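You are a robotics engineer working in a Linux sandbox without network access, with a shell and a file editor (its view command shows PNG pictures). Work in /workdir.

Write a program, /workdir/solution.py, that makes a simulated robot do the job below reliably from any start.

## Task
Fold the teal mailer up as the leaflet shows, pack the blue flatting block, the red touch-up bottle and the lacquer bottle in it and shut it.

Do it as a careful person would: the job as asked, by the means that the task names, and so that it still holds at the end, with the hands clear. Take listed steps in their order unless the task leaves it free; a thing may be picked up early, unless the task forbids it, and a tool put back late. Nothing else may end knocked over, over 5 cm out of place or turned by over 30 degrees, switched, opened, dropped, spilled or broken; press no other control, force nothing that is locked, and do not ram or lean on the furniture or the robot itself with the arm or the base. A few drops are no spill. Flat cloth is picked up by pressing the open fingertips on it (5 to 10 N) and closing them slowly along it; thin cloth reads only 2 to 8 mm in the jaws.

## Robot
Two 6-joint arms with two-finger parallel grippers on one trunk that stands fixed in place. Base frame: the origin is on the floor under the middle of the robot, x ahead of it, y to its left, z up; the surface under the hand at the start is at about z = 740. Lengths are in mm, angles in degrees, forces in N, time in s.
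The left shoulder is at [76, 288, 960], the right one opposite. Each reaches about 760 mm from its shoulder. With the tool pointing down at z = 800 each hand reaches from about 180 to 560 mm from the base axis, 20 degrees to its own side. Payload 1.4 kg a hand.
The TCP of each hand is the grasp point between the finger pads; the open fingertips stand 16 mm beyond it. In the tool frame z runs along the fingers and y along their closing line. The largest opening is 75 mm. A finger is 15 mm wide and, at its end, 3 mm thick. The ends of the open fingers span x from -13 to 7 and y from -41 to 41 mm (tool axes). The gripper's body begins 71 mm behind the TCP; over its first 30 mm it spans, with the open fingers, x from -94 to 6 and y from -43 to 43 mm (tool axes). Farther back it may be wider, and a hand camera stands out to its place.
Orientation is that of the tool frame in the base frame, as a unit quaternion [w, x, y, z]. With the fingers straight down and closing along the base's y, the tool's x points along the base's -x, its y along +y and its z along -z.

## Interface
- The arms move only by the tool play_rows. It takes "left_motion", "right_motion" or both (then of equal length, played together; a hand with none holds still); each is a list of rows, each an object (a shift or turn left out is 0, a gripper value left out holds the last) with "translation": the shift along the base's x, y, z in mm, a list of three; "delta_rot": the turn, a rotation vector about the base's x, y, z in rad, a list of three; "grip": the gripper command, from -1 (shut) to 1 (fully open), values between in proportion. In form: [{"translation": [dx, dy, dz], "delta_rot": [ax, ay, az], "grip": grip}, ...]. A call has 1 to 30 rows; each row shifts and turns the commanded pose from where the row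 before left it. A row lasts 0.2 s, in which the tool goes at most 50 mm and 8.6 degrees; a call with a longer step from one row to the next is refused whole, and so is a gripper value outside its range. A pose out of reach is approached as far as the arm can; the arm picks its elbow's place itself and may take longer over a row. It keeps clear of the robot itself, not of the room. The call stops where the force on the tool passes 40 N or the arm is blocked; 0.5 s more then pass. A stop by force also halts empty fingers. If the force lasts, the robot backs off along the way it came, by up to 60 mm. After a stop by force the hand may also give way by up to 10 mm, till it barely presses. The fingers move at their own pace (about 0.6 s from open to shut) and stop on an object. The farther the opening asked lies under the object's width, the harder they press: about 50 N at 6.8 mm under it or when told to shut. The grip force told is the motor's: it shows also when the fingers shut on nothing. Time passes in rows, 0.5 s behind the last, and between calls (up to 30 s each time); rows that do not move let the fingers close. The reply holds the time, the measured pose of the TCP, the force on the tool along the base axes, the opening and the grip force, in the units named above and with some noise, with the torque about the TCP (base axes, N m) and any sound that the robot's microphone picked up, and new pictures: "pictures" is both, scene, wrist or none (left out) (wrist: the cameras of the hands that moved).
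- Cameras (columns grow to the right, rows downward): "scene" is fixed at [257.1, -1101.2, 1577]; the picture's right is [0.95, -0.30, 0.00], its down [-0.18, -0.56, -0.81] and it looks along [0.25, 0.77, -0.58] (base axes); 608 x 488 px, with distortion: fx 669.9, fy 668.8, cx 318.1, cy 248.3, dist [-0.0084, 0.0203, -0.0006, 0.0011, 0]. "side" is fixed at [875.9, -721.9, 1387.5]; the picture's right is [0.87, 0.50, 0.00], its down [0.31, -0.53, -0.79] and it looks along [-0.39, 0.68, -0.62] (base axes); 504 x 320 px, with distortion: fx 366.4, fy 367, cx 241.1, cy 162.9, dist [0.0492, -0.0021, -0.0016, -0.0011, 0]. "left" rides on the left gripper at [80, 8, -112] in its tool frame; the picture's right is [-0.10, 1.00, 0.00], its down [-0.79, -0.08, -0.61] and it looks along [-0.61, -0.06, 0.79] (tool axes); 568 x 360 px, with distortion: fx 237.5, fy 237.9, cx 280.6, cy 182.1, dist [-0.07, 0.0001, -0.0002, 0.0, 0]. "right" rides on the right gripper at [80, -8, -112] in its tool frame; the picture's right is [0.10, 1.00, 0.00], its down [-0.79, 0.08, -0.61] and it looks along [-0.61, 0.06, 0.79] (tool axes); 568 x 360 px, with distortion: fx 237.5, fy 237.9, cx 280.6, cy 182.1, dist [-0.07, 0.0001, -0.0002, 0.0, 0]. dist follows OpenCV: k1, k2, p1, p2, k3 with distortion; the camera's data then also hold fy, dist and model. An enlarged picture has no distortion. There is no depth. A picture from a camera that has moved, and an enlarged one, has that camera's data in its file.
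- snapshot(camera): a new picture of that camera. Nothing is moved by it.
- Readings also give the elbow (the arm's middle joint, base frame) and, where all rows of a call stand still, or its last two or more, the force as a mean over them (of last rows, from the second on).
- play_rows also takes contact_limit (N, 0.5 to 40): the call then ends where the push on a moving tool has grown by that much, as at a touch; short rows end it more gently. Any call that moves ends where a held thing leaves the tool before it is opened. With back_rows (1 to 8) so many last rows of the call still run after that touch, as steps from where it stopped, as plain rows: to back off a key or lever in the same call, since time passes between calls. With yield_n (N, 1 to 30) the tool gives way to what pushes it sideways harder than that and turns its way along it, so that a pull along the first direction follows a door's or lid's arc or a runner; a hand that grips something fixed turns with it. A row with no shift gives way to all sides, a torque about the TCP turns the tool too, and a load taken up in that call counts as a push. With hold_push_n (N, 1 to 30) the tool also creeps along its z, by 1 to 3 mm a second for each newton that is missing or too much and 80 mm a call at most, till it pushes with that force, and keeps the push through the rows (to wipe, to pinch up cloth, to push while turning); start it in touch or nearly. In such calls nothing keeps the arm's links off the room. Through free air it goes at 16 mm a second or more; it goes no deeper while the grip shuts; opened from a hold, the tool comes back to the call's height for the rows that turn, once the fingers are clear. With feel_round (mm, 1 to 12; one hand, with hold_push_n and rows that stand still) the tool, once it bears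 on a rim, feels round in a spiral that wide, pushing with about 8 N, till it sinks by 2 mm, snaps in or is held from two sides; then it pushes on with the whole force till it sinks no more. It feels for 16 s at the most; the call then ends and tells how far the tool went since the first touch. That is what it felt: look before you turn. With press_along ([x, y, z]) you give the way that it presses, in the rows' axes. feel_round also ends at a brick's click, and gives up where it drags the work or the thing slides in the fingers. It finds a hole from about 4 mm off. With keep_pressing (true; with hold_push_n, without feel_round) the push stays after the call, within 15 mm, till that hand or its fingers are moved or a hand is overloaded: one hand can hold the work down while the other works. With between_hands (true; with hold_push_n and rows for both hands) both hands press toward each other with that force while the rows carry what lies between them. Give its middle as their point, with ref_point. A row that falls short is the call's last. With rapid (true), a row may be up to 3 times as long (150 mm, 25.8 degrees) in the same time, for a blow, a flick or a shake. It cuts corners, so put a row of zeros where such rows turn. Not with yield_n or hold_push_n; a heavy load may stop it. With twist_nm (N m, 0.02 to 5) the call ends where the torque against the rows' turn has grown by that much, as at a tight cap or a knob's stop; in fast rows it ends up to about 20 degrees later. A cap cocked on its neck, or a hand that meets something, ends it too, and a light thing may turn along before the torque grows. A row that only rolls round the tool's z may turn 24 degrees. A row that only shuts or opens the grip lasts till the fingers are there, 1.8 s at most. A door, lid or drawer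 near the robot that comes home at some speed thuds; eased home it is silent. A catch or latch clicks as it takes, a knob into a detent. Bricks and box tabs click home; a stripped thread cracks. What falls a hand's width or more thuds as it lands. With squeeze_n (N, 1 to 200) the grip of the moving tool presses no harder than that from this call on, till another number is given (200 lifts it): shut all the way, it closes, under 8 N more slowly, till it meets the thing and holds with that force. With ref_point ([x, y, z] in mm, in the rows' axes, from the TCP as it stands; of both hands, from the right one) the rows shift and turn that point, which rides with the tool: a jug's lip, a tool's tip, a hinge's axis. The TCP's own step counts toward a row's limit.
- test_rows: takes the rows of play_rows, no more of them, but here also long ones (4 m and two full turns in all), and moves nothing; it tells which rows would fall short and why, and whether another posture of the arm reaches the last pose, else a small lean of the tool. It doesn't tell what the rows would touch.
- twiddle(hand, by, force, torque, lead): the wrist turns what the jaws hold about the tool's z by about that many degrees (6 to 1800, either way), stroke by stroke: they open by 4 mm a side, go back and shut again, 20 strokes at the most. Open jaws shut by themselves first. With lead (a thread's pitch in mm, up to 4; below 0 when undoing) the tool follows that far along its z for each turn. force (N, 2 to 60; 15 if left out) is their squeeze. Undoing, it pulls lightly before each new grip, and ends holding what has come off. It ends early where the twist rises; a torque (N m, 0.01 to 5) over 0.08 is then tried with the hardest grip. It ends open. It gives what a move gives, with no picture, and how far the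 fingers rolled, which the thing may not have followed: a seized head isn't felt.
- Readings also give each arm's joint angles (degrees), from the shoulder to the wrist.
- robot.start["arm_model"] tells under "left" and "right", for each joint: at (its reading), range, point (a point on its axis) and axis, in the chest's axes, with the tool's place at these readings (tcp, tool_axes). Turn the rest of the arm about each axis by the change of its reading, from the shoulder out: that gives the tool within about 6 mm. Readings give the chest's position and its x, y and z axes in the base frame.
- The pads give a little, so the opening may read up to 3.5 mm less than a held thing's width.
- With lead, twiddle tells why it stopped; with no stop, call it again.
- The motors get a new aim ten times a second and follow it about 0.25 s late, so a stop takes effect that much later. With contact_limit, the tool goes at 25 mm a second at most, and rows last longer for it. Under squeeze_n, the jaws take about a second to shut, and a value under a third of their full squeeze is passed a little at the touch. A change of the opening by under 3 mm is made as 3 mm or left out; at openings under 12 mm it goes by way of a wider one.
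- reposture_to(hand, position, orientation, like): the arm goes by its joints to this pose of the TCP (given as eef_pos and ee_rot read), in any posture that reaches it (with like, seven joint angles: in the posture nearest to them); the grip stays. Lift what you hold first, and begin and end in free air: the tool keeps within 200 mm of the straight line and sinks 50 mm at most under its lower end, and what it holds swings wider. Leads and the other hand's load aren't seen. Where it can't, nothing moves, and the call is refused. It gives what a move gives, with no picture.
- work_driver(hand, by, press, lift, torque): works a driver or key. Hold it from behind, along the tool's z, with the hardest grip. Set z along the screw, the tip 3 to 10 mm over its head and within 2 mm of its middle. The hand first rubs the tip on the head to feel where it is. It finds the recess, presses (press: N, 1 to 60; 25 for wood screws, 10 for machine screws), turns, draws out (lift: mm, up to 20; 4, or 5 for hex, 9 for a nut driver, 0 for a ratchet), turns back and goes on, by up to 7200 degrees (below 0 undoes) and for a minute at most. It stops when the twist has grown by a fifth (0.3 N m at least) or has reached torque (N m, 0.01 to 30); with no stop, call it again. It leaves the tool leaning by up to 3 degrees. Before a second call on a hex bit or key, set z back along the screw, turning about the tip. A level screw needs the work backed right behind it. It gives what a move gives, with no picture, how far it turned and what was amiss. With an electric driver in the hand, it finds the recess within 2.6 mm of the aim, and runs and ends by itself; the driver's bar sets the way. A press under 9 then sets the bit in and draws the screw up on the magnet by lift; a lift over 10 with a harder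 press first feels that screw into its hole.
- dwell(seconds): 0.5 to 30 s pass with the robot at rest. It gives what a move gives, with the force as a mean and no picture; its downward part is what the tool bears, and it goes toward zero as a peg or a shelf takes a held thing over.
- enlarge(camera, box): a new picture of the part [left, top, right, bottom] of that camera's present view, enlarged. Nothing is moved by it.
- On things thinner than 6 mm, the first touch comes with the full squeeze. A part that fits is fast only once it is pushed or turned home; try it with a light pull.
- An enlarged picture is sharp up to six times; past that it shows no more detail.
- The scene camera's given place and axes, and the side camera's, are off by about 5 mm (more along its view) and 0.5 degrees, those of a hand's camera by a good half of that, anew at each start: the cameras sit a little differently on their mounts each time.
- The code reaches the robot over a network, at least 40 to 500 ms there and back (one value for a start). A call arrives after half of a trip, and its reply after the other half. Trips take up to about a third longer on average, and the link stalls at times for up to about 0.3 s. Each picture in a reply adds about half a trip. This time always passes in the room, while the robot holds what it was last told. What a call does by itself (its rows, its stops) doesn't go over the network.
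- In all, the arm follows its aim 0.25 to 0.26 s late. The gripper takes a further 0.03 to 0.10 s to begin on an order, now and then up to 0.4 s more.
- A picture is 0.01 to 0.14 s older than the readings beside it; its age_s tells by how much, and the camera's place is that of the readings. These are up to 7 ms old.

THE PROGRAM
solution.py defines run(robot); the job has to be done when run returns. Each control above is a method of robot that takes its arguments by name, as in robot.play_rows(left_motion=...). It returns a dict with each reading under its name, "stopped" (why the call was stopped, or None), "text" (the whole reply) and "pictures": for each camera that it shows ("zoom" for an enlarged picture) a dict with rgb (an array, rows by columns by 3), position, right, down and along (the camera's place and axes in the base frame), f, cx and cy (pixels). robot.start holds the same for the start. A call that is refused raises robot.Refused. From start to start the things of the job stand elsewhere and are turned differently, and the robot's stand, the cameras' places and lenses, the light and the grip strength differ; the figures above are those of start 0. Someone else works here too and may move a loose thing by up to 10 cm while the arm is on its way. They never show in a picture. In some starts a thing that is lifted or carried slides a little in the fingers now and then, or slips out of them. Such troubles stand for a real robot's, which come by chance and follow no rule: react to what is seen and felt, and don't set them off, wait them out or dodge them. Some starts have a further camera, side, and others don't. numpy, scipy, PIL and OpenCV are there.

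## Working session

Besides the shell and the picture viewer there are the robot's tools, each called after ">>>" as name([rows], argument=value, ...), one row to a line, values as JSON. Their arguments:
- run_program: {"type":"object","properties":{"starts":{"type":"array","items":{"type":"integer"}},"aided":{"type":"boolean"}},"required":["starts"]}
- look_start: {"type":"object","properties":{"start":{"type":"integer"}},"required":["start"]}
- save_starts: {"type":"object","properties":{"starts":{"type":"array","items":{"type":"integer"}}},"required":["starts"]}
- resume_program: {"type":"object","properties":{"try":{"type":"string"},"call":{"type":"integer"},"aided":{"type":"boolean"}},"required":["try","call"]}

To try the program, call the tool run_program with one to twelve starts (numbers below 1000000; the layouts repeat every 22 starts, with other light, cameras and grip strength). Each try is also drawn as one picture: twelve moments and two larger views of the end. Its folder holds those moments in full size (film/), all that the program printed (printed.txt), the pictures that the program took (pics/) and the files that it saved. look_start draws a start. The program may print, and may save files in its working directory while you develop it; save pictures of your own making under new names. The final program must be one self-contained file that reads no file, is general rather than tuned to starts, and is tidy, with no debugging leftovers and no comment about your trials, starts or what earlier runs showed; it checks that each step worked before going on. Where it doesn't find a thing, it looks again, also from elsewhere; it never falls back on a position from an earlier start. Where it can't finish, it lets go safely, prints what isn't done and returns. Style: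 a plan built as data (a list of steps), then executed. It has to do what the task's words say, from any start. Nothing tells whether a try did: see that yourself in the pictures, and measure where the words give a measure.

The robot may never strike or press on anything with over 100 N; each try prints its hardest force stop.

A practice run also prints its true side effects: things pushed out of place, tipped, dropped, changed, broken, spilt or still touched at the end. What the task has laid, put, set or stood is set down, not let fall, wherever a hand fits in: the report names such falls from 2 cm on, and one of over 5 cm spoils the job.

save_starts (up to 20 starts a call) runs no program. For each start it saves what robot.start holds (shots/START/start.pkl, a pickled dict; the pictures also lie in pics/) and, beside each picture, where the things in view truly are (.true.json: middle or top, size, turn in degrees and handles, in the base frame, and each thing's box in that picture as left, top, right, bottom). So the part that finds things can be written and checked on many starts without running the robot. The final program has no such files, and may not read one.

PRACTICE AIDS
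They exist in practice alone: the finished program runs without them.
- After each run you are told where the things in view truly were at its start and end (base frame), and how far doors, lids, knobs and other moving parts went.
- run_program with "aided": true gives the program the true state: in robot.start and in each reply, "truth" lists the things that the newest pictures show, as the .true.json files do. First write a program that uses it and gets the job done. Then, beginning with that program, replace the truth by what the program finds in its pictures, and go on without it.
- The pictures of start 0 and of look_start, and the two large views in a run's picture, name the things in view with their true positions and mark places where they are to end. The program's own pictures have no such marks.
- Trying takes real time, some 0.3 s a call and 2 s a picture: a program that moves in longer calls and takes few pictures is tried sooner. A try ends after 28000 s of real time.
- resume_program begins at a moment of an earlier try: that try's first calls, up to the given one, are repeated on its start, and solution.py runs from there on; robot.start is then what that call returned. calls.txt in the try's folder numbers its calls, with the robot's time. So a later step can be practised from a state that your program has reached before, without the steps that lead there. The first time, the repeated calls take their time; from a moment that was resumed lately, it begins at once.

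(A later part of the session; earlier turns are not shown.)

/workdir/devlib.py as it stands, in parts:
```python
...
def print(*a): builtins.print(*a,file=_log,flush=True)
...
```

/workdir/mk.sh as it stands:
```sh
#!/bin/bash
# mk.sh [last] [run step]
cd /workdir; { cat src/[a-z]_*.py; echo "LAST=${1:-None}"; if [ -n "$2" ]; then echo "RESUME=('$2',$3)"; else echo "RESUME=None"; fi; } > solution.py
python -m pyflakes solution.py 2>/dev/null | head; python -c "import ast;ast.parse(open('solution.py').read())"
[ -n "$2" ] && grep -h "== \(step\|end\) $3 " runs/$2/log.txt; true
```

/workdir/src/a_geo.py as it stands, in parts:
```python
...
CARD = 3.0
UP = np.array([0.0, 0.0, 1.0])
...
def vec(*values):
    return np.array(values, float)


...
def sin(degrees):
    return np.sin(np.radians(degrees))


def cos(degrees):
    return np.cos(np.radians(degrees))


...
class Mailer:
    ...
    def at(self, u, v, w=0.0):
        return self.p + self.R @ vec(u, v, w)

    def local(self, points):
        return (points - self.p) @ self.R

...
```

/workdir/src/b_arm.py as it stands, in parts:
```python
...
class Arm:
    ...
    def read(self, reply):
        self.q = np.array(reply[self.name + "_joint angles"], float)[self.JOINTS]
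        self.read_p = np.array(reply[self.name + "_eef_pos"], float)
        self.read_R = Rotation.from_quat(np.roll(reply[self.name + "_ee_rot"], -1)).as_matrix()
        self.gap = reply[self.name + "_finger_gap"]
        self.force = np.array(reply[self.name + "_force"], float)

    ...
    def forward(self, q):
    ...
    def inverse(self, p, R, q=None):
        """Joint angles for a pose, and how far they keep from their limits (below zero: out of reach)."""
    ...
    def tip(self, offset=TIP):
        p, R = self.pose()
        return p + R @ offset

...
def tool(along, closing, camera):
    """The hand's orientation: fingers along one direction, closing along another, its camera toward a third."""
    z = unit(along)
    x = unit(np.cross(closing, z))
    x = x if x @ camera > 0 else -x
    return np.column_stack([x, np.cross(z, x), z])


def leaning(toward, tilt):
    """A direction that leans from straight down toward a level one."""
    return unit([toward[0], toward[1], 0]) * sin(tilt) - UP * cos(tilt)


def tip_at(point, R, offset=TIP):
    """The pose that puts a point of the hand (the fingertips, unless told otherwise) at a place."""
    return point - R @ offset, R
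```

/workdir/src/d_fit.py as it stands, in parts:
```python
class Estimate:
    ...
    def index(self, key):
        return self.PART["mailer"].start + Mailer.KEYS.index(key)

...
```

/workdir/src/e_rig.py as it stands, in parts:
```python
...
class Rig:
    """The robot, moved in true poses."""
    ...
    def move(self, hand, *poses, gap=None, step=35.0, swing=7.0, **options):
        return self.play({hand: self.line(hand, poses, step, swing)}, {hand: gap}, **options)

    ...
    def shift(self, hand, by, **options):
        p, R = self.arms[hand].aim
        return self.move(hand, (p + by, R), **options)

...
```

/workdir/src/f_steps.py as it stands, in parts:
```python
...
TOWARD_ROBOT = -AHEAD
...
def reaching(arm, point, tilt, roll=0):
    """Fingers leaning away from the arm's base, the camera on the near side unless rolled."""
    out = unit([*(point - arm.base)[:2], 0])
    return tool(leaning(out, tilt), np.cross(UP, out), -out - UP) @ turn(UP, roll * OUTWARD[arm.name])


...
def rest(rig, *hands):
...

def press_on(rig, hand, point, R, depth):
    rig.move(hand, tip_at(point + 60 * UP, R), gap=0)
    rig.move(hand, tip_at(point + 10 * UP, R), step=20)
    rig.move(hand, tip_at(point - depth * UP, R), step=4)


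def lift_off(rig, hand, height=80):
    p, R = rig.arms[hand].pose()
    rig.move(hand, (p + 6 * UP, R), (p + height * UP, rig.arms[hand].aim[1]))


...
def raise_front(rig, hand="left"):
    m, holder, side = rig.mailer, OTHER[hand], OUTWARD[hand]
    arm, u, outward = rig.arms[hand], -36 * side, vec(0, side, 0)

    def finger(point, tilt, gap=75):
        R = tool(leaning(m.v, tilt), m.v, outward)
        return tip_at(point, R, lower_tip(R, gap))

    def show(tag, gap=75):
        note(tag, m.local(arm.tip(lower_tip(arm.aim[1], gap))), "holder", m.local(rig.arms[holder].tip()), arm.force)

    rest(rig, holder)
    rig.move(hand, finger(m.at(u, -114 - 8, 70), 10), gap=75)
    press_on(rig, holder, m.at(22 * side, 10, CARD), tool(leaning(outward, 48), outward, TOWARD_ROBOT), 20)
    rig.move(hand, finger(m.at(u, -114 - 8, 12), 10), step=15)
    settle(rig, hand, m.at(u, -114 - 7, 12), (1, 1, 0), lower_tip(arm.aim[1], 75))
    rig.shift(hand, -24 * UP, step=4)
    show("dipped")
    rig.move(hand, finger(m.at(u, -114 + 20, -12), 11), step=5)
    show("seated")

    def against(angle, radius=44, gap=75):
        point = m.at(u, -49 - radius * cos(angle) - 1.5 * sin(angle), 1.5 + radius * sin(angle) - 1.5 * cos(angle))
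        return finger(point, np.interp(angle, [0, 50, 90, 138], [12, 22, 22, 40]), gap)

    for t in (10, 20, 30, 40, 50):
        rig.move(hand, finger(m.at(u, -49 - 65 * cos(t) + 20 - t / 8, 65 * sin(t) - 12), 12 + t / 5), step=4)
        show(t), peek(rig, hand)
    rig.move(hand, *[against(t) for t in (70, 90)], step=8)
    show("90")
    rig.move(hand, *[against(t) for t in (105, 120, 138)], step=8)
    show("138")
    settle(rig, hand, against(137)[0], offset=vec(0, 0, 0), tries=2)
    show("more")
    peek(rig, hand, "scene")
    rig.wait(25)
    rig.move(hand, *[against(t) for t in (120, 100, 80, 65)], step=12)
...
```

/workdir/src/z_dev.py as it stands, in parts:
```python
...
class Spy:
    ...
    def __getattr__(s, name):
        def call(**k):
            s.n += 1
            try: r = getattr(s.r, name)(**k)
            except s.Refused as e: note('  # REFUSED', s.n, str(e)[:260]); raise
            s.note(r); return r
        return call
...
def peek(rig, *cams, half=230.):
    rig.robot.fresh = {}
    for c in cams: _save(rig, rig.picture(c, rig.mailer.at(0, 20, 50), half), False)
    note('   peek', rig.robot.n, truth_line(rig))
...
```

>>> resume_program(try="033_start8", call=100, aided=true)

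```text
start 8: the program ran to its end; ended at 212 s after 32 calls; force stops 0; side effects: none; picture: runs/034_start8/film.png
truly, at the start (base frame, mm): teal mailer middle [442.0, 18.0, 741.0], turned 162.0 degrees; blue flatting block middle [456.0, -307.0, 750.0], turned -114.0 degrees; teal mailer inside top [440.0, 15.0, 743.0], turned 162.0 degrees; red touch-up bottle middle [403.0, 218.0, 760.0], turned 129.0 degrees; lacquer bottle middle [560.0, 326.0, 760.0], turned -149.0 degrees; teal mailer right lid wing middle [298.0, -103.0, 741.0], turned to 0.0 degrees (shut 90.0, open 0.0); teal mailer right back ear middle [318.0, -25.0, 741.0], turned to 0.0 degrees (shut 90.0, open 0.0); teal mailer right front ear middle [368.0, 127.0, 741.0], turned to -0.0 degrees (shut 90.0, open 0.0); teal mailer lid middle [391.0, -135.0, 741.0], turned to -0.0 degrees (shut 90.0, open 0.0); teal mailer back wall middle [416.0, -59.0, 741.0], turned to -0.0 degrees (shut 90.0, open 0.0); teal mailer tuck flap middle [367.0, -207.0, 741.0], turned to -0.0 degrees (shut 90.0, open 0.0); teal mailer right wall top middle [295.0, 67.0, 741.0], turned to -0.0 degrees (shut 90.0, open 0.0); teal mailer right outer wall middle [329.0, 56.0, 741.0], turned to -0.0 degrees (shut 90.0, open 0.0); teal mailer right inner wall middle [262.0, 78.0, 741.0], turned to -0.0 degrees (shut 90.0, open 0.0); teal mailer front wall middle [467.0, 95.0, 741.0], turned to 0.0 degrees (shut 90.0, open 0.0); teal mailer left lid wing middle [484.0, -165.0, 741.0], turned to 0.0 degrees (shut 90.0, open 0.0)
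truly, at the end (base frame, mm): teal mailer middle [416.0, -59.0, 742.0], turned -106.0 degrees; blue flatting block middle [541.0, -392.0, 750.0], turned -115.0 degrees; teal mailer inside top [420.0, -60.0, 743.0], turned -106.0 degrees; red touch-up bottle middle [478.0, 411.0, 760.0], turned 129.0 degrees; lacquer bottle middle [560.0, 326.0, 760.0], turned -149.0 degrees; teal mailer front wall middle [338.0, -37.0, 747.0], turned to 9.6 degrees (shut 90.0, open 0.0); teal mailer left front ear middle [367.0, 63.0, 747.0], turned to 0.0 degrees (shut 90.0, open 0.0); teal mailer right outer wall middle [385.0, -173.0, 742.0], turned to 0.2 degrees (shut 90.0, open 0.0); teal mailer right front ear middle [312.0, -137.0, 747.0], turned to 0.1 degrees (shut 90.0, open 0.0); teal mailer right wall top middle [375.0, -207.0, 742.0], turned to -0.0 degrees (shut 90.0, open 0.0); teal mailer right inner wall middle [366.0, -241.0, 742.0], turned to -0.0 degrees (shut 90.0, open 0.0); teal mailer right back ear middle [466.0, -180.0, 742.0], turned to 0.4 degrees (shut 90.0, open 0.0); teal mailer left outer wall middle [448.0, 56.0, 742.0], turned to 0.0 degrees (shut 90.0, open 0.0); teal mailer back wall middle [495.0, -80.0, 742.0], turned to -0.0 degrees (shut 90.0, open 0.0); teal mailer left wall top middle [458.0, 90.0, 742.0], turned to -0.0 degrees (shut 90.0, open 0.0); teal mailer right lid wing middle [545.0, -196.0, 742.0], turned to 0.3 degrees (shut 90.0, open 0.0)
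truly, parts that move: teal mailer right lid wing turns from 90 (shut) to 0 (open) degrees: 0 at the start, 0 to 0.3 on the way, 0.3 at the end; teal mailer right back ear turns from 90 (shut) to 0 (open) degrees: 0 at the start, 0 to 0.4 on the way, 0.4 at the end; teal mailer right front ear turns from 90 (shut) to 0 (open) degrees: -0 at the start, -0 to 0.1 on the way, 0.1 at the end; teal mailer lid turns from 90 (shut) to 0 (open) degrees: -0 at the start, -0 to 0.1 on the way, 0.1 at the end; teal mailer back wall turns from 90 (shut) to 0 (open) degrees: -0 at the start, -0 to 7.5 on the way, -0 at the end; teal mailer tuck flap turns from 90 (shut) to 0 (open) degrees: -0 at the start, -0 to -0 on the way, 0 at the end; teal mailer right wall top turns from 90 (shut) to 0 (open) degrees: -0 at the start, -0 to -0 on the way, -0 at the end; teal mailer right outer wall turns from 90 (shut) to 0 (open) degrees: -0 at the start, -0 to 0.8 on the way, 0.2 at the end
```

```bash
cd /workdir && d=$(ls -d runs/* | tail -1); echo $d; cut -c1-250 $d/log.txt
```

```text
runs/034_start8
== step 8 raise_front [] call 100
dipped [ -36.1 -121.2 -6.5] holder [16.5 11.2 2.5] [-0.3 -0.6 1.1]
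seated [ -38.6 -107.8 -5.3] holder [16.2 12.2 2.4] [-3.8 1. 2.7]
10 [ -41.7 -104.7 -4.2] holder [15.7 13.6 2.8] [-0.3 -1.7 -1. ]
peek 110 [351.0, -32.0, 741.0] y-91.0 t0
20 [ -43. -102.4 4.1] holder [15.5 13.9 2.8] [ 0. -0.2 -0.7]
peek 112 [351.0, -32.0, 742.0] y-91.0 t0 front=7
30 [ -44.5 -101.1 11.2] holder [15.2 15. 3.2] [-0.8 -0.8 -2.6]
peek 114 [352.0, -31.0, 742.0] y-92.0 t1 front=8
40 [-45.9 -98.7 20.6] holder [14.6 15.5 4.4] [-1.4 -0.2 -2.8]
peek 116 [353.0, -30.0, 744.0] y-92.0 t3 back=3 front=11
50 [-48.3 -95.6 27.4] holder [13.7 16.4 5.6] [-2.2 0.7 -3.3]
peek 118 [354.0, -29.0, 746.0] y-93.0 t5 back=5 front=12
90 [-59.9 -79.4 37. ] holder [11.7 24.8 8.1] [-7.6 4.5 -1.3]
138 [-54.5 -32.3 22. ] holder [13.6 28.2 6.3] [-2.1 -0.8 -2.1]
more [-41.1 -21.2 33.1] holder [14. 27.3 6. ] [-2. 2.5 -2.5]
peek 124 [416.0, -58.0, 743.0] y-106.0 t2 back=2 front=23
look 130 [0.07 0.03] [338.3 -36.7 740. -0. -0. -85.9] front=82 | true [416.0, -59.0, 742.0] y-106.0 t0 front=10
pinch 0.00 [338.3 -36.7 -85.9 82. ]
== end 9 call 132
```

```bash
cd /workdir && python - <<'E'
s=open('src/f_steps.py').read()
s=s.replace('''    for t in (10, 20, 30, 40, 50):
        rig.move(hand, finger(m.at(u, -49 - 65 * cos(t) + 20 - t / 8, 65 * sin(t) - 12), 12 + t / 5), step=4)
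''','''    for t in (15, 30, 50):
        rig.move(hand, *[finger(m.at(u, -49 - 65 * cos(t) + 18 - t / 8, 65 * sin(t) - 1), 12 + t / 5) for t in (t - 10, t)], step=4)
''').replace("-36 * side","-50 * side").replace("press_on(rig, holder, m.at(22 * side, 10, CARD), tool(leaning(outward, 48), outward, TOWARD_ROBOT), 20)","press_on(rig, holder, m.at(50 * side, 6, CARD), tool(leaning(outward, 33), outward, TOWARD_ROBOT), 30)")
s=s.replace('m.local(rig.arms[holder].tip()), arm.force)','m.local(rig.arms[holder].tip()), arm.force, rig.arms[holder].force)')
s=s.replace("-114 + 20, -12","-114 + 18, -12")
open('src/f_steps.py','w').write(s)
E
./mk.sh 9 033_start8 8
```

```text
== step 8 raise_front [] call 100
```

>>> resume_program(try="033_start8", call=100, aided=true)

```text
start 8: the program ran to its end; ended at 210 s after 27 calls; force stops 0; side effects: none; picture: runs/035_start8/film.png
truly, at the start (base frame, mm): teal mailer middle [442.0, 18.0, 741.0], turned 162.0 degrees; blue flatting block middle [456.0, -307.0, 750.0], turned -114.0 degrees; teal mailer inside top [440.0, 15.0, 743.0], turned 162.0 degrees; red touch-up bottle middle [403.0, 218.0, 760.0], turned 129.0 degrees; lacquer bottle middle [560.0, 326.0, 760.0], turned -149.0 degrees; teal mailer right lid wing middle [298.0, -103.0, 741.0], turned to 0.0 degrees (shut 90.0, open 0.0); teal mailer right back ear middle [318.0, -25.0, 741.0], turned to 0.0 degrees (shut 90.0, open 0.0); teal mailer right front ear middle [368.0, 127.0, 741.0], turned to -0.0 degrees (shut 90.0, open 0.0); teal mailer lid middle [391.0, -135.0, 741.0], turned to -0.0 degrees (shut 90.0, open 0.0); teal mailer back wall middle [416.0, -59.0, 741.0], turned to -0.0 degrees (shut 90.0, open 0.0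); teal mailer tuck flap middle [367.0, -207.0, 741.0], turned to -0.0 degrees (shut 90.0, open 0.0); teal mailer right wall top middle [295.0, 67.0, 741.0], turned to -0.0 degrees (shut 90.0, open 0.0); teal mailer right outer wall middle [329.0, 56.0, 741.0], turned to -0.0 degrees (shut 90.0, open 0.0); teal mailer right inner wall middle [262.0, 78.0, 741.0], turned to -0.0 degrees (shut 90.0, open 0.0); teal mailer front wall middle [467.0, 95.0, 741.0], turned to 0.0 degrees (shut 90.0, open 0.0); teal mailer left lid wing middle [484.0, -165.0, 741.0], turned to 0.0 degrees (shut 90.0, open 0.0)
truly, at the end (base frame, mm): teal mailer middle [353.0, -22.0, 742.0], turned -92.0 degrees; blue flatting block middle [541.0, -392.0, 750.0], turned -115.0 degrees; teal mailer inside top [357.0, -22.0, 743.0], turned -92.0 degrees; red touch-up bottle middle [478.0, 411.0, 760.0], turned 129.0 degrees; lacquer bottle middle [560.0, 326.0, 760.0], turned -149.0 degrees; teal mailer front wall middle [271.0, -20.0, 742.0], turned to 0.8 degrees (shut 90.0, open 0.0); teal mailer left front ear middle [275.0, 84.0, 742.0], turned to 0.2 degrees (shut 90.0, open 0.0); teal mailer left outer wall middle [356.0, 96.0, 742.0], turned to 0.0 degrees (shut 90.0, open 0.0); teal mailer right wall top middle [348.0, -176.0, 742.0], turned to -0.0 degrees (shut 90.0, open 0.0); teal mailer right outer wall middle [349.0, -140.0, 742.0], turned to 0.0 degrees (shut 90.0, open 0.0); teal mailer right inner wall middle [348.0, -211.0, 742.0], turned to -0.0 degrees (shut 90.0, open 0.0); teal mailer left wall top middle [357.0, 132.0, 742.0], turned to 0.0 degrees (shut 90.0, open 0.0); teal mailer right back ear middle [430.0, -128.0, 742.0], turned to 0.1 degrees (shut 90.0,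 open 0.0); teal mailer right front ear middle [270.0, -124.0, 742.0], turned to 0.1 degrees (shut 90.0, open 0.0); teal mailer back wall middle [434.0, -24.0, 742.0], turned to 0.0 degrees (shut 90.0, open 0.0); teal mailer left back ear middle [435.0, 80.0, 742.0], turned to 0.0 degrees (shut 90.0, open 0.0)
truly, parts that move: teal mailer right lid wing turns from 90 (shut) to 0 (open) degrees: 0 at the start, 0 to 0.1 on the way, 0.1 at the end; teal mailer right back ear turns from 90 (shut) to 0 (open) degrees: 0 at the start, 0 to 0.1 on the way, 0.1 at the end; teal mailer right front ear turns from 90 (shut) to 0 (open) degrees: -0 at the start, -0 to 0.1 on the way, 0.1 at the end; teal mailer lid turns from 90 (shut) to 0 (open) degrees: -0 at the start, -0 to -0 on the way, -0 at the end; teal mailer back wall turns from 90 (shut) to 0 (open) degrees: -0 at the start, -0 to -0 on the way, 0 at the end; teal mailer tuck flap turns from 90 (shut) to 0 (open) degrees: -0 at the start, -0 to -0 on the way, -0 at the end; teal mailer right wall top turns from 90 (shut) to 0 (open) degrees: -0 at the start, -0 to -0 on the way, -0 at the end; teal mailer right outer wall turns from 90 (shut) to 0 (open) degrees: -0 at the start, -0 to -0 on the way, 0 at the end
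```

```bash
cd /workdir && d=$(ls -d runs/* | tail -1); echo $d; cut -c1-250 $d/log.txt
```

```text
runs/035_start8
== step 8 raise_front [] call 100
dipped [ -49.8 -121.2 -6.9] holder [43.5 8.6 0.7] [-0.6 0.2 0.4] [-1.1 -5.2 12.1]
seated [ -52.4 -106.9 -5.9] holder [43.2 9. 0.7] [-3.3 0.7 2.1] [-0.7 -3.8 12. ]
15 [ -57. -101.9 11.8] holder [41.5 10.9 1. ] [ 0.4 -0.2 -0.2] [-0.8 -3.9 11. ]
peek 110 [353.0, -23.0, 741.0] y-91.0 t0
30 [-50.7 -91. 29.9] holder [41.4 10.9 1. ] [ 1.9 -1.2 0.1] [-0.7 -2.5 11.5]
peek 112 [353.0, -23.0, 741.0] y-91.0 t0
50 [-52.4 -80.8 45.4] holder [41.4 10.9 0.9] [-1.1 0.5 -0.6] [-1.6 -3.6 12.3]
peek 114 [353.0, -23.0, 741.0] y-91.0 t0
90 [-50.2 -51.4 47.4] holder [41.3 10.9 1. ] [-1.5 1.2 0. ] [-0.4 -3.9 12.3]
138 [-49.9 -16.8 35. ] holder [41.3 10.9 1. ] [-0.3 -0.8 1.5] [-2.1 -4.3 11.8]
more [-50. -18.4 32.5] holder [41.3 10.9 1.1] [-0.6 -0.5 0.4] [-1.2 -4.5 11.7]
peek 119 [353.0, -23.0, 741.0] y-91.0 t0
look 125 [0.56 0.53] [340.7 -27.8 740. -0. -0. -92.6] front=82 | true [353.0, -22.0, 742.0] y-92.0 t0
pinch 0.00 [340.7 -27.8 -92.6 82. ]
== end 9 call 127
```

```bash
cd /workdir && python - <<'E'
s=open('src/f_steps.py').read()
s=s.replace("press_on(rig, holder, m.at(50 * side, 6, CARD), tool(leaning(outward, 33), outward, TOWARD_ROBOT), 30)","press_on(rig, holder, m.at(46 * side, 8, CARD), tool(leaning(outward, 30), outward, TOWARD_ROBOT), -38 * UP - 17 * outward - 8 * m.v)")
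s=s.replace('''def press_on(rig, hand, point, R, depth):''','''def press_on(rig, hand, point, R, push):''').replace('''    rig.move(hand, tip_at(point - depth * UP, R), step=4)
''','''    rig.move(hand, tip_at(point - 4 * UP, R), tip_at(point + push, R), step=4.5)
''')
s=s.replace("-114 + 18, -12","-114 + 26, -12").replace("+ 18 - t / 8, 65 * sin(t) - 1)","+ 26 - t / 4, 65 * sin(t) - 1)")
s=s.replace('''    show("dipped")
''','''    show("dipped"), peek(rig, hand)
''')
open('src/f_steps.py','w').write(s)
E
./mk.sh 9 033_start8 8
```

```text
== step 8 raise_front [] call 100
```

>>> resume_program(try="033_start8", call=100, aided=true)

```text
start 8: the program ran to its end; ended at 212 s after 28 calls; force stops 0; side effects: none; picture: runs/036_start8/film.png
truly, at the start (base frame, mm): teal mailer middle [442.0, 18.0, 741.0], turned 162.0 degrees; blue flatting block middle [456.0, -307.0, 750.0], turned -114.0 degrees; teal mailer inside top [440.0, 15.0, 743.0], turned 162.0 degrees; red touch-up bottle middle [403.0, 218.0, 760.0], turned 129.0 degrees; lacquer bottle middle [560.0, 326.0, 760.0], turned -149.0 degrees; teal mailer right lid wing middle [298.0, -103.0, 741.0], turned to 0.0 degrees (shut 90.0, open 0.0); teal mailer right back ear middle [318.0, -25.0, 741.0], turned to 0.0 degrees (shut 90.0, open 0.0); teal mailer right front ear middle [368.0, 127.0, 741.0], turned to -0.0 degrees (shut 90.0, open 0.0); teal mailer lid middle [391.0, -135.0, 741.0], turned to -0.0 degrees (shut 90.0, open 0.0); teal mailer back wall middle [416.0, -59.0, 741.0], turned to -0.0 degrees (shut 90.0, open 0.0); teal mailer tuck flap middle [367.0, -207.0, 741.0], turned to -0.0 degrees (shut 90.0, open 0.0); teal mailer right wall top middle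 [295.0, 67.0, 741.0], turned to -0.0 degrees (shut 90.0, open 0.0); teal mailer right outer wall middle [329.0, 56.0, 741.0], turned to -0.0 degrees (shut 90.0, open 0.0); teal mailer right inner wall middle [262.0, 78.0, 741.0], turned to -0.0 degrees (shut 90.0, open 0.0); teal mailer front wall middle [467.0, 95.0, 741.0], turned to 0.0 degrees (shut 90.0, open 0.0); teal mailer left lid wing middle [484.0, -165.0, 741.0], turned to 0.0 degrees (shut 90.0, open 0.0)
truly, at the end (base frame, mm): teal mailer middle [353.0, -30.0, 742.0], turned -93.0 degrees; blue flatting block middle [541.0, -392.0, 750.0], turned -115.0 degrees; teal mailer inside top [357.0, -30.0, 743.0], turned -93.0 degrees; red touch-up bottle middle [478.0, 411.0, 760.0], turned 129.0 degrees; lacquer bottle middle [560.0, 326.0, 760.0], turned -149.0 degrees; teal mailer front wall middle [272.0, -26.0, 742.0], turned to 0.1 degrees (shut 90.0, open 0.0); teal mailer left front ear middle [278.0, 78.0, 742.0], turned to 0.0 degrees (shut 90.0, open 0.0); teal mailer left outer wall middle [359.0, 89.0, 742.0], turned to 0.0 degrees (shut 90.0, open 0.0); teal mailer right outer wall middle [348.0, -148.0, 742.0], turned to 0.0 degrees (shut 90.0, open 0.0); teal mailer right wall top middle [346.0, -184.0, 742.0], turned to -0.0 degrees (shut 90.0, open 0.0); teal mailer right inner wall middle [344.0, -219.0, 742.0], turned to -0.0 degrees (shut 90.0, open 0.0); teal mailer left wall top middle [360.0, 125.0, 742.0], turned to -0.0 degrees (shut 90.0, open 0.0); teal mailer right back ear middle [428.0, -137.0, 742.0], turned to 0.1 degrees (shut 90.0, open 0.0); teal mailer right front ear middle [268.0, -130.0, 742.0], turned to 0.1 degrees (shut 90.0, open 0.0); teal mailer back wall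 middle [435.0, -33.0, 742.0], turned to 0.0 degrees (shut 90.0, open 0.0); teal mailer left back ear middle [438.0, 70.0, 742.0], turned to 0.0 degrees (shut 90.0, open 0.0)
truly, parts that move: teal mailer right lid wing turns from 90 (shut) to 0 (open) degrees: 0 at the start, 0 to 0.1 on the way, 0.1 at the end; teal mailer right back ear turns from 90 (shut) to 0 (open) degrees: 0 at the start, 0 to 0.1 on the way, 0.1 at the end; teal mailer right front ear turns from 90 (shut) to 0 (open) degrees: -0 at the start, -0 to 0.1 on the way, 0.1 at the end; teal mailer lid turns from 90 (shut) to 0 (open) degrees: -0 at the start, -0 to -0 on the way, -0 at the end; teal mailer back wall turns from 90 (shut) to 0 (open) degrees: -0 at the start, -0 to -0 on the way, 0 at the end; teal mailer tuck flap turns from 90 (shut) to 0 (open) degrees: -0 at the start, -0 to -0 on the way, -0 at the end; teal mailer right wall top turns from 90 (shut) to 0 (open) degrees: -0 at the start, -0 to -0 on the way, -0 at the end; teal mailer right outer wall turns from 90 (shut) to 0 (open) degrees: -0 at the start, -0 to -0 on the way, 0 at the end
```

```bash
cd /workdir && d=$(ls -d runs/* | tail -1); echo $d; cut -c1-250 $d/log.txt
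```

```text
runs/036_start8
== step 8 raise_front [] call 100
dipped [ -49.3 -122.4 -6.6] holder [47.8 7.6 0.1] [-0.8 0.2 2.2] [-0.6 -4.6 14.2]
peek 108 [346.0, -33.0, 741.0] y-89.0 t0
seated [ -53.5 -106.7 -4.5] holder [47.3 8.7 -0. ] [-4.8 0.6 1.9] [-0.4 -2.4 13.4]
15 [ -58. -101.9 9.9] holder [45.9 10.8 0.2] [-0.9 -1.4 -3.4] [ 0.6 -1.3 13.5]
peek 111 [352.0, -30.0, 741.0] y-92.0 t0 front=8
30 [-53.6 -88.9 28.2] holder [45.5 11.1 0.3] [-0.1 0.1 0. ] [ 0.1 -3.4 12.8]
peek 113 [353.0, -30.0, 741.0] y-93.0 t0
50 [-51.7 -78.6 47. ] holder [45.4 11.1 0.3] [-0.2 0.5 -0.9] [-0.9 -3.4 14.6]
peek 115 [353.0, -30.0, 741.0] y-93.0 t0
90 [-50.6 -51.6 47.1] holder [45.4 11.2 0.3] [-0.4 0.7 -0.1] [-1.1 -3.5 14.6]
138 [-49.4 -16.6 35.6] holder [45.4 11.2 0.3] [ 0. -1.5 0.7] [-0.7 -3.5 14.6]
more [-50.6 -17.5 32.9] holder [45.4 11.2 0.3] [0.9 0.7 0.3] [-0.3 -3.5 13.6]
peek 120 [353.0, -30.0, 741.0] y-93.0 t0
look 126 [0.57 0.53] [341.1 -35.1 740. -0. -0. -93.7] front=82 | true [353.0, -30.0, 742.0] y-93.0 t0
pinch 0.00 [341.1 -35.1 -93.7 82. ]
== end 9 call 128
```

```bash
cd /workdir && python - <<'E'
s=open('src/f_steps.py').read()
a=s.index('    rig.shift(hand, -24 * UP, step=4)'); b=s.index('    rig.move(hand, *[against(t) for t in (70, 90)]')
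s=s[:a]+'''    tilt = 22

    def under(angle, ahead, up):
        edge = m.at(u, -49 - 65 * cos(angle) + ahead, 65 * sin(angle) + up)
        lean = np.interp(angle, [0, 30, 60], [tilt, 32, 28])
        return finger(edge + 19 * leaning(m.v, lean), lean)

    def against(angle, radius=44, gap=75):
        point = m.at(u, -49 - radius * cos(angle) - 1.5 * sin(angle), 1.5 + radius * sin(angle) - 1.5 * cos(angle))
        return finger(point, np.interp(angle, [60, 90, 138], [28, 24, 40]), gap)

    rig.shift(hand, -20 * UP, step=4)
    show("dipped")
    rig.move(hand, under(0, -4, -4), under(0, 18, -4), step=5, swing=3)
    show("seated"), peek(rig, hand)
    for t in (15, 30, 50):
        rig.move(hand, *[under(t, 18 - t / 5, 4) for t in (t - 10, t)], step=4)
        show(t), peek(rig, hand)
'''+s[b:]
open('src/f_steps.py','w').write(s)
E
./mk.sh 9 033_start8 8
```

```text
== step 8 raise_front [] call 100
```

>>> resume_program(try="033_start8", call=100, aided=true)

```text
start 8: the program ran to its end; ended at 213 s after 28 calls; force stops 0; side effects: none; picture: runs/037_start8/film.png
truly, at the start (base frame, mm): teal mailer middle [442.0, 18.0, 741.0], turned 162.0 degrees; blue flatting block middle [456.0, -307.0, 750.0], turned -114.0 degrees; teal mailer inside top [440.0, 15.0, 743.0], turned 162.0 degrees; red touch-up bottle middle [403.0, 218.0, 760.0], turned 129.0 degrees; lacquer bottle middle [560.0, 326.0, 760.0], turned -149.0 degrees; teal mailer right lid wing middle [298.0, -103.0, 741.0], turned to 0.0 degrees (shut 90.0, open 0.0); teal mailer right back ear middle [318.0, -25.0, 741.0], turned to 0.0 degrees (shut 90.0, open 0.0); teal mailer right front ear middle [368.0, 127.0, 741.0], turned to -0.0 degrees (shut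 90.0, open 0.0); teal mailer lid middle [391.0, -135.0, 741.0], turned to -0.0 degrees (shut 90.0, open 0.0); teal mailer back wall middle [416.0, -59.0, 741.0], turned to -0.0 degrees (shut 90.0, open 0.0); teal mailer tuck flap middle [367.0, -207.0, 741.0], turned to -0.0 degrees (shut 90.0, open 0.0); teal mailer right wall top middle [295.0, 67.0, 741.0], turned to -0.0 degrees (shut 90.0, open 0.0); teal mailer right outer wall middle [329.0, 56.0, 741.0], turned to -0.0 degrees (shut 90.0, open 0.0); teal mailer right inner wall middle [262.0, 78.0, 741.0], turned to -0.0 degrees (shut 90.0, open 0.0); teal mailer front wall middle [467.0, 95.0, 741.0], turned to 0.0 degrees (shut 90.0, open 0.0); teal mailer left lid wing middle [484.0, -165.0, 741.0], turned to 0.0 degrees (shut 90.0, open 0.0)
truly, at the end (base frame, mm): teal mailer middle [364.0, -26.0, 742.0], turned -99.0 degrees; blue flatting block middle [541.0, -392.0, 750.0], turned -115.0 degrees; teal mailer inside top [368.0, -27.0, 743.0], turned -99.0 degrees; red touch-up bottle middle [478.0, 411.0, 760.0], turned 129.0 degrees; lacquer bottle middle [560.0, 326.0, 760.0], turned -149.0 degrees; teal mailer front wall middle [284.0, -13.0, 744.0], turned to 4.5 degrees (shut 90.0, open 0.0); teal mailer left front ear middle [302.0, 89.0, 744.0], turned to 0.0 degrees (shut 90.0, open 0.0); teal mailer left outer wall middle [383.0, 91.0, 742.0], turned to 0.0 degrees (shut 90.0, open 0.0); teal mailer right outer wall middle [345.0, -143.0, 742.0], turned to 0.1 degrees (shut 90.0, open 0.0); teal mailer right wall top middle [339.0, -179.0, 742.0], turned to -0.0 degrees (shut 90.0, open 0.0); teal mailer right inner wall middle [334.0, -213.0, 742.0], turned to -0.0 degrees (shut 90.0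, open 0.0); teal mailer left wall top middle [388.0, 126.0, 742.0], turned to -0.0 degrees (shut 90.0, open 0.0); teal mailer right back ear middle [426.0, -141.0, 742.0], turned to 0.1 degrees (shut 90.0, open 0.0); teal mailer right front ear middle [269.0, -116.0, 744.0], turned to 0.1 degrees (shut 90.0, open 0.0); teal mailer left back ear middle [459.0, 64.0, 742.0], turned to 0.0 degrees (shut 90.0, open 0.0); teal mailer back wall middle [445.0, -39.0, 742.0], turned to 0.0 degrees (shut 90.0, open 0.0)
truly, parts that move: teal mailer right lid wing turns from 90 (shut) to 0 (open) degrees: 0 at the start, 0 to 0.1 on the way, 0.1 at the end; teal mailer right back ear turns from 90 (shut) to 0 (open) degrees: 0 at the start, 0 to 0.1 on the way, 0.1 at the end; teal mailer right front ear turns from 90 (shut) to 0 (open) degrees: -0 at the start, -0 to 0.1 on the way, 0.1 at the end; teal mailer lid turns from 90 (shut) to 0 (open) degrees: -0 at the start, -0 to -0 on the way, -0 at the end; teal mailer back wall turns from 90 (shut) to 0 (open) degrees: -0 at the start, -0 to 0.6 on the way, 0 at the end; teal mailer tuck flap turns from 90 (shut) to 0 (open) degrees: -0 at the start, -0 to -0 on the way, -0 at the end; teal mailer right wall top turns from 90 (shut) to 0 (open) degrees: -0 at the start, -0 to -0 on the way, -0 at the end; teal mailer right outer wall turns from 90 (shut) to 0 (open) degrees: -0 at the start, -0 to 0.1 on the way, 0.1 at the end
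```

```bash
cd /workdir && d=$(ls -d runs/* | tail -1); echo $d; cut -c1-250 $d/log.txt
```

```text
runs/037_start8
== step 8 raise_front [] call 100
dipped [ -50.2 -121.9 -5.3] holder [47.7 7.8 0.3] [-0.3 0.4 0.1] [-1.4 -3.8 15. ]
seated [ -53.7 -100.4 -19.3] holder [47.5 8.3 0.2] [-4.9 -0.5 0.9] [-1.2 -3.4 14. ]
peek 109 [347.0, -32.0, 741.0] y-89.0 t0
15 [-58.3 -96.3 -4.4] holder [46.6 9.5 0.2] [-1. 0. -1.9] [ 0.1 -3.4 13.7]
peek 111 [350.0, -31.0, 741.0] y-91.0 t0 front=10
30 [-62.5 -94. 8.3] holder [45.3 11. 0.3] [-0.8 0.8 -1.5] [-0.3 -1.1 10.8]
peek 113 [352.0, -29.0, 742.0] y-92.0 t0 front=14
50 [-68.6 -89.6 22.7] holder [43.3 13.4 0.6] [-2.4 1.4 -4.3] [-0.1 0.3 12.4]
peek 115 [358.0, -27.0, 742.0] y-96.0 t1 front=15
90 [-58.2 -57.4 42.9] holder [42.3 16.5 0.4] [-0.6 0.4 -0.4] [-0.4 -1.9 11.6]
138 [-50.7 -15.6 34.8] holder [42.2 16.5 0.4] [-0.8 -0.1 0.2] [-0.7 -1.3 12.7]
more [-50.2 -18.4 31.7] holder [42.2 16.5 0.4] [-0.7 1.5 -0.2] [ 0.5 -2. 12.3]
peek 120 [364.0, -26.0, 741.0] y-99.0 t0 front=4
look 126 [0.44 0.59] [ 351.3 -31.8 740. -0. -0. -100.2] front=85 | true [364.0, -26.0, 742.0] y-99.0 t0 front=4
pinch 0.00 [ 351.3 -31.8 -100.2 85.4]
== end 9 call 128
```

```bash
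cd /workdir && ls runs | tr '\n' ' '; cut -c1-210 runs/020*/log.txt | head -40
```

```text
002_start0 003_start8 004_start3 005_start14 005_start3 005_start9 006_start31 006_start53 006_start9 007_start9 008_start3 009_start3 010_start3 011_start3 012_start14 013_start14 014_start14 015_start18 016_start18 017_start18 018_start14 019_start14 020_start14 021_start14 022_start8 023_start0 024_start14 024_start8 025_start8 026_start8 027_start8 028_start8 029_start8 031_start19 032_start8 033_start8 034_start8 035_start8 036_start8 037_start8  {'front wall': 27.7, 'right front ear': 1.1, 'right back ear': 1.2, 'right lid wing': 1.1} [[468.0, 61.0, 742.0], -83.0, 0]
 {'front wall': 27.7, 'right front ear': 1.1, 'right back ear': 1.2, 'right lid wing': 1.1} [[468.0, 61.0, 742.0], -83.0, 0]
 {'front wall': 27.4, 'right front ear': 1.1, 'right back ear': 1.2, 'right lid wing': 1.1} [[459.0, 54.0, 742.0], -85.0, 0]
 left t 49.8 p [361.   90.2 792.5] err [ 1.2 -0.3  3.8] rot [-0.5 -1.   1.6] F [0.9 1.3 0. ] gap 2.4
 {'front wall': 42.8, 'right front ear': 1.1, 'right back ear': 1.2, 'right lid wing': 1.1} [[465.0, 52.0, 742.0], -86.0, 0]
90 left t 52.3 p [412.6  95.1 812.9] err [ 6.3  0.5 12.9] rot [ 1.1 -2.7  0.6] F [-1.8 -0.8  5. ] gap 2.4
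    {'front wall': 85.6, 'right front ear': 1.1, 'right back ear': 1.2, 'right lid wing': 1.1} [[471.0, 49.0, 743.0], -87.0, 1]
    T [0.23, -0.23, 0.1]
60 left t 54.4 p [382.   89.7 802.6] err [ 7.1 -2.1 11. ] rot [ 0.1 -1.9  1.1] F [-1.7 -1.8  5. ] gap 2.4
    {'front wall': 57.6, 'right front ear': 1.1, 'right back ear': 1.1, 'right lid wing': 1.1} [[471.0, 49.0, 742.0], -86.0, 0]
    T [0.19, -0.06, 0.07]
air {'front wall': 49.1, 'right front ear': 1.1, 'right back ear': 1.1, 'back wall': 1.8, 'right lid wing': 1.1} [[458.0, 54.0, 784.0], -87.0, 11]
down {'front wall': 61.5, 'right front ear': 1.1, 'right back ear': 1.1, 'right lid wing': 1.1} [[408.0, 54.0, 742.0], -41.0, 0]
90 left t 62.4 p [340.7  49.7 812.4] err [ 0.2  0.8 12.4] rot [ 0.  -0.3  0.1] F [ 0.5 -1.3  7.3] gap 2.4
    {'front wall': 90.8, 'right front ear': 1.1, 'right back ear': 1.1, 'right lid wing': 1.1} [[409.0, 54.0, 743.0], -42.0, 1]
    T [0.18, -0.05, -0.02]
55 left t 64.5 p [317.   19.4 803.2] err [-0.3 -1.8 14.6] rot [-0.4 -0.9 -0.3] F [-2.1  0.7  5.8] gap 2.4
    {'front wall': 55.4, 'right front ear': 1.1, 'right back ear': 1.1, 'right lid wing': 1.1} [[409.0, 54.0, 742.0], -42.0, 0]
    T [0.08, -0.13, -0.01]
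FREE {'front wall': 45.8, 'right front ear': 1.1, 'right back ear': 1.1, 'right lid wing': 1.1} [[410.0, 55.0, 742.0], -42.0, 0]
110 left t 70.5 p [357.   71.  813.2] err [ 2.6  5.6 17. ] rot [ 0.4 -0.6  1. ] F [1.4 2.2 7.8] gap 2.0
    {'front wall': 108.2, 'right front ear': 1.1, 'right back ear': 1.1, 'right lid wing': 1.1} [[413.0, 63.0, 745.0], -40.0, 3]
    T [0.25, 0.01, -0.07]
65 left t 73.0 p [325.5  28.8 811.6] err [ 2.1  0.3 17.5] rot [ 0.  -1.3 -0.4] F [-1.7  0.1  7.5] gap 2.0
    {'front wall': 63.1, 'right front ear': 1.1, 'right back ear': 1.1, 'right lid wing': 1.1} [[413.0, 60.0, 742.0], -42.0, 0]
    T [0.1, -0.04, 0.07]
FREE {'front wall': 54.1, 'right front ear': 1.1, 'right back ear': 1.1, 'right lid wing': 1.1} [[413.0, 61.0, 742.0], -42.0, 0]
130 left t 78.9 p [361.1  80.5 789.3] err [-5.5  0.6  4. ] rot [0.7 1.8 0.7] F [-1.5  0.1  2.4] gap 2.6
    {'front wall': 132.0, 'right back ear': 1.1, 'right lid wing': 1.1} [[408.0, 56.0, 744.0], -39.0, 2]
    T [0.16, 0.02, -0.01]
78 left t 81.6 p [330.3  40.  804. ] err [-1.8  1.1  5.4] rot [-0.4  0.2  0.6] F [-1.1  1.9  4.2] gap 2.6
    {'front wall': 80.3, 'right back ear': 1.1, 'right lid wing': 1.1} [[407.0, 53.0, 743.0], -41.0, 1]
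    T [0.1, -0.01, 0.02]
FREE {'front wall': 67.5, 'right back ear': 1.1, 'right lid wing': 1.1} [[407.0, 53.0, 742.0], -41.0, 0]
150 left t 87.7 p [371.5  89.4 788. ] err [-4.1 -1.3 19.5] rot [1.  3.3 1. ] F [-1.2  0.3  6. ] gap 2.6
    {'right outer wall': -1.3, 'front wall': 140.7, 'right front ear': -6.1, 'right back ear': 1.1, 'left front ear': -6.8, 'back wall': 9.4, 'left outer wall': 1.4, 'right lid wing': 1.1, 'left back ear': 1.4,
    T [0.42, -0.08, -0.12]
90 left t 90.8 p [339.   50.6 799.8] err [-1.5  1.7 -0.2] rot [-0.   0.9  0.6] F [-1.8  2.1  1.7] gap 2.4
    {'front wall': 92.0, 'right front ear': -1.2, 'right back ear': 1.1, 'left front ear': -1.4, 'right lid wing': 1.1, 'left back ear': 1.4, 'left lid wing': 1.4} [[409.0, 54.0, 742.0], -41.0, 0]
    T [0.01, 0.04, -0.07]
```

```bash
cd /workdir
cat >> src/z_dev.py <<'E'
_play = Rig.play; _REC = []
def _dev_play(rig, paths, *a, **k):
    ok = _play(rig, paths, *a, **k); r = rig.robot.last
    if ok:
        for h, arm in rig.arms.items():
            if not getattr(arm, 'unsure', 0) and h + '_wrist_torque' in r:
                p0, R0 = arm.forward(arm.q)[:2]
                qc = arm.inverse(arm.command[0] + p0 - arm.read_p, arm.command[1] @ arm.read_R.T @ R0, arm.q)[0]
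                p, R, pts, ax = arm.forward(arm.q); J = np.vstack([np.cross(ax, p - pts).T / 1000, ax.T])
                _REC.append((h, arm.q, qc - arm.q, J.T @ np.r_[arm.force, r[h + '_wrist_torque']]))
        pickle.dump(_REC, open('rec.pkl', 'wb'))
    return ok
Rig.play = _dev_play
E
sed -i 's/            s.note(r); return r/            s.note(r); s.last = r; return r/' src/z_dev.py
cat > src/y_exp2.py <<'E'
def stiff(rig):
    for hand, P in (("left", vec(430, 300, 740)), ("right", vec(400, -290, 740))):
        for tilt, roll in ((0, 0), (35, 0), (30, 70)):
            R = reaching(rig.arms[hand], P, tilt, roll)
            press_on(rig, hand, P, R, -12 * UP)
            for by in ((0, 0, -12), (18, 0, 0), (-36, 0, 0), (18, 18, 0), (0, -36, 0), (0, 18, 12)): rig.shift(hand, vec(*by), step=6)
            lift_off(rig, hand)
        rest(rig, hand)
_plan0 = dev_plan
def dev_plan(): return _plan0()[:8] + [(stiff,)]
E
./mk.sh 9 033_start8 8
```

```text
== step 8 raise_front [] call 100
```

>>> resume_program(try="033_start8", call=100, aided=true)

```text
start 8: the program ran to its end; ended at 253 s after 64 calls; force stops 4, the hardest at 43 N; side effects: none; picture: runs/038_start8/film.png
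truly, at the start (base frame, mm): teal mailer middle [442.0, 18.0, 741.0], turned 162.0 degrees; blue flatting block middle [456.0, -307.0, 750.0], turned -114.0 degrees; teal mailer inside top [440.0, 15.0, 743.0], turned 162.0 degrees; red touch-up bottle middle [403.0, 218.0, 760.0], turned 129.0 degrees; lacquer bottle middle [560.0, 326.0, 760.0], turned -149.0 degrees; teal mailer right lid wing middle [298.0, -103.0, 741.0], turned to 0.0 degrees (shut 90.0, open 0.0); teal mailer right back ear middle [318.0, -25.0, 741.0], turned to 0.0 degrees (shut 90.0, open 0.0); teal mailer right front ear middle [368.0, 127.0, 741.0], turned to -0.0 degrees (shut 90.0, open 0.0); teal mailer lid middle [391.0, -135.0, 741.0], turned to -0.0 degrees (shut 90.0, open 0.0); teal mailer back wall middle [416.0, -59.0, 741.0], turned to -0.0 degrees (shut 90.0, open 0.0); teal mailer tuck flap middle [367.0, -207.0, 741.0], turned to -0.0 degrees (shut 90.0, open 0.0); teal mailer right wall top middle [295.0, 67.0, 741.0], turned to -0.0 degrees (shut 90.0, open 0.0); teal mailer right outer wall middle [329.0, 56.0, 741.0], turned to -0.0 degrees (shut 90.0, open 0.0); teal mailer right inner wall middle [262.0, 78.0, 741.0], turned to -0.0 degrees (shut 90.0, open 0.0); teal mailer front wall middle [467.0, 95.0, 741.0], turned to 0.0 degrees (shut 90.0, open 0.0); teal mailer left lid wing middle [484.0, -165.0, 741.0], turned to 0.0 degrees (shut 90.0, open 0.0)
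truly, at the end (base frame, mm): teal mailer middle [346.0, -33.0, 742.0], turned -89.0 degrees; blue flatting block middle [541.0, -392.0, 750.0], turned -115.0 degrees; teal mailer inside top [350.0, -33.0, 743.0], turned -89.0 degrees; red touch-up bottle middle [478.0, 411.0, 760.0], turned 129.0 degrees; lacquer bottle middle [560.0, 326.0, 760.0], turned -149.0 degrees; teal mailer right inner wall middle [351.0, -222.0, 742.0], turned to -0.0 degrees (shut 90.0, open 0.0); teal mailer right wall top middle [350.0, -187.0, 742.0], turned to 0.0 degrees (shut 90.0, open 0.0); teal mailer right outer wall middle [349.0, -152.0, 742.0], turned to 0.0 degrees (shut 90.0, open 0.0); teal mailer left inner wall middle [341.0, 156.0, 742.0], turned to 0.0 degrees (shut 90.0, open 0.0); teal mailer right front ear middle [269.0, -139.0, 742.0], turned to 0.1 degrees (shut 90.0, open 0.0); teal mailer left wall top middle [342.0, 121.0, 742.0], turned to -0.0 degrees (shut 90.0, open 0.0); teal mailer right back ear middle [429.0, -135.0, 742.0], turned to 0.1 degrees (shut 90.0, open 0.0); teal mailer left outer wall middle [343.0, 85.0, 742.0], turned to 0.0 degrees (shut 90.0, open 0.0); teal mailer left front ear middle [263.0, 69.0, 742.0], turned to 0.0 degrees (shut 90.0, open 0.0); teal mailer right lid wing middle [509.0, -127.0, 742.0], turned to 0.1 degrees (shut 90.0, open 0.0); teal mailer front wall middle [265.0, -35.0, 742.0], turned to -0.0 degrees (shut 90.0, open 0.0)
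truly, parts that move: teal mailer right lid wing turns from 90 (shut) to 0 (open) degrees: 0 at the start, 0 to 0.1 on the way, 0.1 at the end; teal mailer right back ear turns from 90 (shut) to 0 (open) degrees: 0 at the start, 0 to 0.1 on the way, 0.1 at the end; teal mailer right front ear turns from 90 (shut) to 0 (open) degrees: -0 at the start, -0 to 0.1 on the way, 0.1 at the end; teal mailer lid turns from 90 (shut) to 0 (open) degrees: -0 at the start, -0 to -0 on the way, -0 at the end; teal mailer back wall turns from 90 (shut) to 0 (open) degrees: -0 at the start, -0 to -0 on the way, 0 at the end; teal mailer tuck flap turns from 90 (shut) to 0 (open) degrees: -0 at the start, -0 to -0 on the way, 0 at the end; teal mailer right wall top turns from 90 (shut) to 0 (open) degrees: -0 at the start, -0 to -0 on the way, 0 at the end; teal mailer right outer wall turns from 90 (shut) to 0 (open) degrees: -0 at the start, -0 to -0 on the way, 0 at the end
```

```bash
cd /workdir && rm src/y_exp2.py; d=$(ls -d runs/* | tail -1); echo $d; cut -c1-250 $d/log.txt; python - <<E
import pickle,numpy as np
np.set_printoptions(precision=2,suppress=True)
R=pickle.load(open('$d/rec.pkl','rb'))
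for h in ('left','right'):
    dq=np.radians([r[2] for r in R if r[0]==h]); t=np.array([r[3] for r in R if r[0]==h])
    for j in range(6):
        A=np.c_[dq[:,j],np.ones(len(dq))]; k=np.linalg.lstsq(A,t[:,j],rcond=None)[0]
        print(h,j,k,'res %.2f'%np.std(t[:,j]-A@k),'dq range',np.degrees([dq[:,j].min(),dq[:,j].max()]))
E
```

```text
runs/038_start8
== step 8 stiff [] call 100
# 114 stops so far: 1, the hardest at 43 N
# 114 stopped in row 2 (left hand): the force on the tool passed its limit at 43 N (the readings are from after the stop); the commanded pose is now the measured one
# 115 stops so far: 1, the hardest at 43 N
# 116 stops so far: 1, the hardest at 43 N
# 117 stops so far: 1, the hardest at 43 N
# 118 stops so far: 1, the hardest at 43 N
# 119 stops so far: 1, the hardest at 43 N
# 120 stops so far: 1, the hardest at 43 N
# 121 stops so far: 1, the hardest at 43 N
# 122 stops so far: 1, the hardest at 43 N
# 123 stops so far: 1, the hardest at 43 N
# 124 stops so far: 2, the hardest at 43 N
# 124 stopped in row 2 (left hand): the force on the tool passed its limit at 41 N (the readings are from after the stop); the commanded pose is now the measured one
# 125 stops so far: 2, the hardest at 43 N
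# 126 stops so far: 2, the hardest at 43 N
# 127 stops so far: 2, the hardest at 43 N
# 128 stops so far: 2, the hardest at 43 N
# 129 stops so far: 2, the hardest at 43 N
# 130 stops so far: 2, the hardest at 43 N
# 131 stops so far: 2, the hardest at 43 N
# 132 stops so far: 2, the hardest at 43 N
# 133 stops so far: 2, the hardest at 43 N
# 134 stops so far: 2, the hardest at 43 N
# 135 stops so far: 2, the hardest at 43 N
# 136 stops so far: 2, the hardest at 43 N
# 137 stops so far: 2, the hardest at 43 N
# 138 stops so far: 2, the hardest at 43 N
# 139 stops so far: 2, the hardest at 43 N
# 140 stops so far: 2, the hardest at 43 N
# 141 stops so far: 2, the hardest at 43 N
# 142 stops so far: 2, the hardest at 43 N
# 143 stops so far: 2, the hardest at 43 N
# 144 stops so far: 2, the hardest at 43 N
# 145 stops so far: 2, the hardest at 43 N
# 146 stops so far: 3, the hardest at 43 N
# 146 stopped in row 2 (right hand): the force on the tool passed its limit at 43 N (the readings are from after the stop); the commanded pose is now the measured one
# 147 stops so far: 3, the hardest at 43 N
# 148 stops so far: 3, the hardest at 43 N
# 149 stops so far: 3, the hardest at 43 N
# 150 stops so far: 3, the hardest at 43 N
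# 151 stops so far: 3, the hardest at 43 N
# 152 stops so far: 3, the hardest at 43 N
# 153 stops so far: 3, the hardest at 43 N
# 154 stops so far: 3, the hardest at 43 N
# 155 stops so far: 3, the hardest at 43 N
# 156 stops so far: 4, the hardest at 43 N
# 156 stopped in row 2 (right hand): the force on the tool passed its limit at 41 N (the readings are from after the stop); the commanded pose is now the measured one
# 157 stops so far: 4, the hardest at 43 N
# 158 stops so far: 4, the hardest at 43 N
# 159 stops so far: 4, the hardest at 43 N
# 160 stops so far: 4, the hardest at 43 N
# 161 stops so far: 4, the hardest at 43 N
# 162 stops so far: 4, the hardest at 43 N
# 163 stops so far: 4, the hardest at 43 N
# 164 stops so far: 4, the hardest at 43 N
== end 9 call 164
left 0 [-52.04  -0.04] res 0.20 dq range [-0.88  1.13]
left 1 [-76.41   0.18] res 0.32 dq range [-0.44  3.17]
left 2 [-54.05  -0.18] res 0.30 dq range [-0.57  2.09]
left 3 [-9.42  0.08] res 0.16 dq range [-6.86  0.58]
left 4 [-12.85  -0.02] res 0.10 dq range [-2.28  2.7 ]
left 5 [-7.93 -0.  ] res 0.04 dq range [-0.94  1.22]
right 0 [-56.99  -0.02] res 0.19 dq range [-0.9  0.8]
right 1 [-86.69   0.18] res 0.47 dq range [-0.62  3.75]
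right 2 [-76.22  -0.85] res 0.31 dq range [-0.77  1.71]
right 3 [-9.76 -0.02] res 0.24 dq range [-6.36  0.7 ]
right 4 [-10.9   -0.13] res 0.09 dq range [-3.58  2.24]
right 5 [-7.45  0.01] res 0.03 dq range [-0.79  1.02]
```

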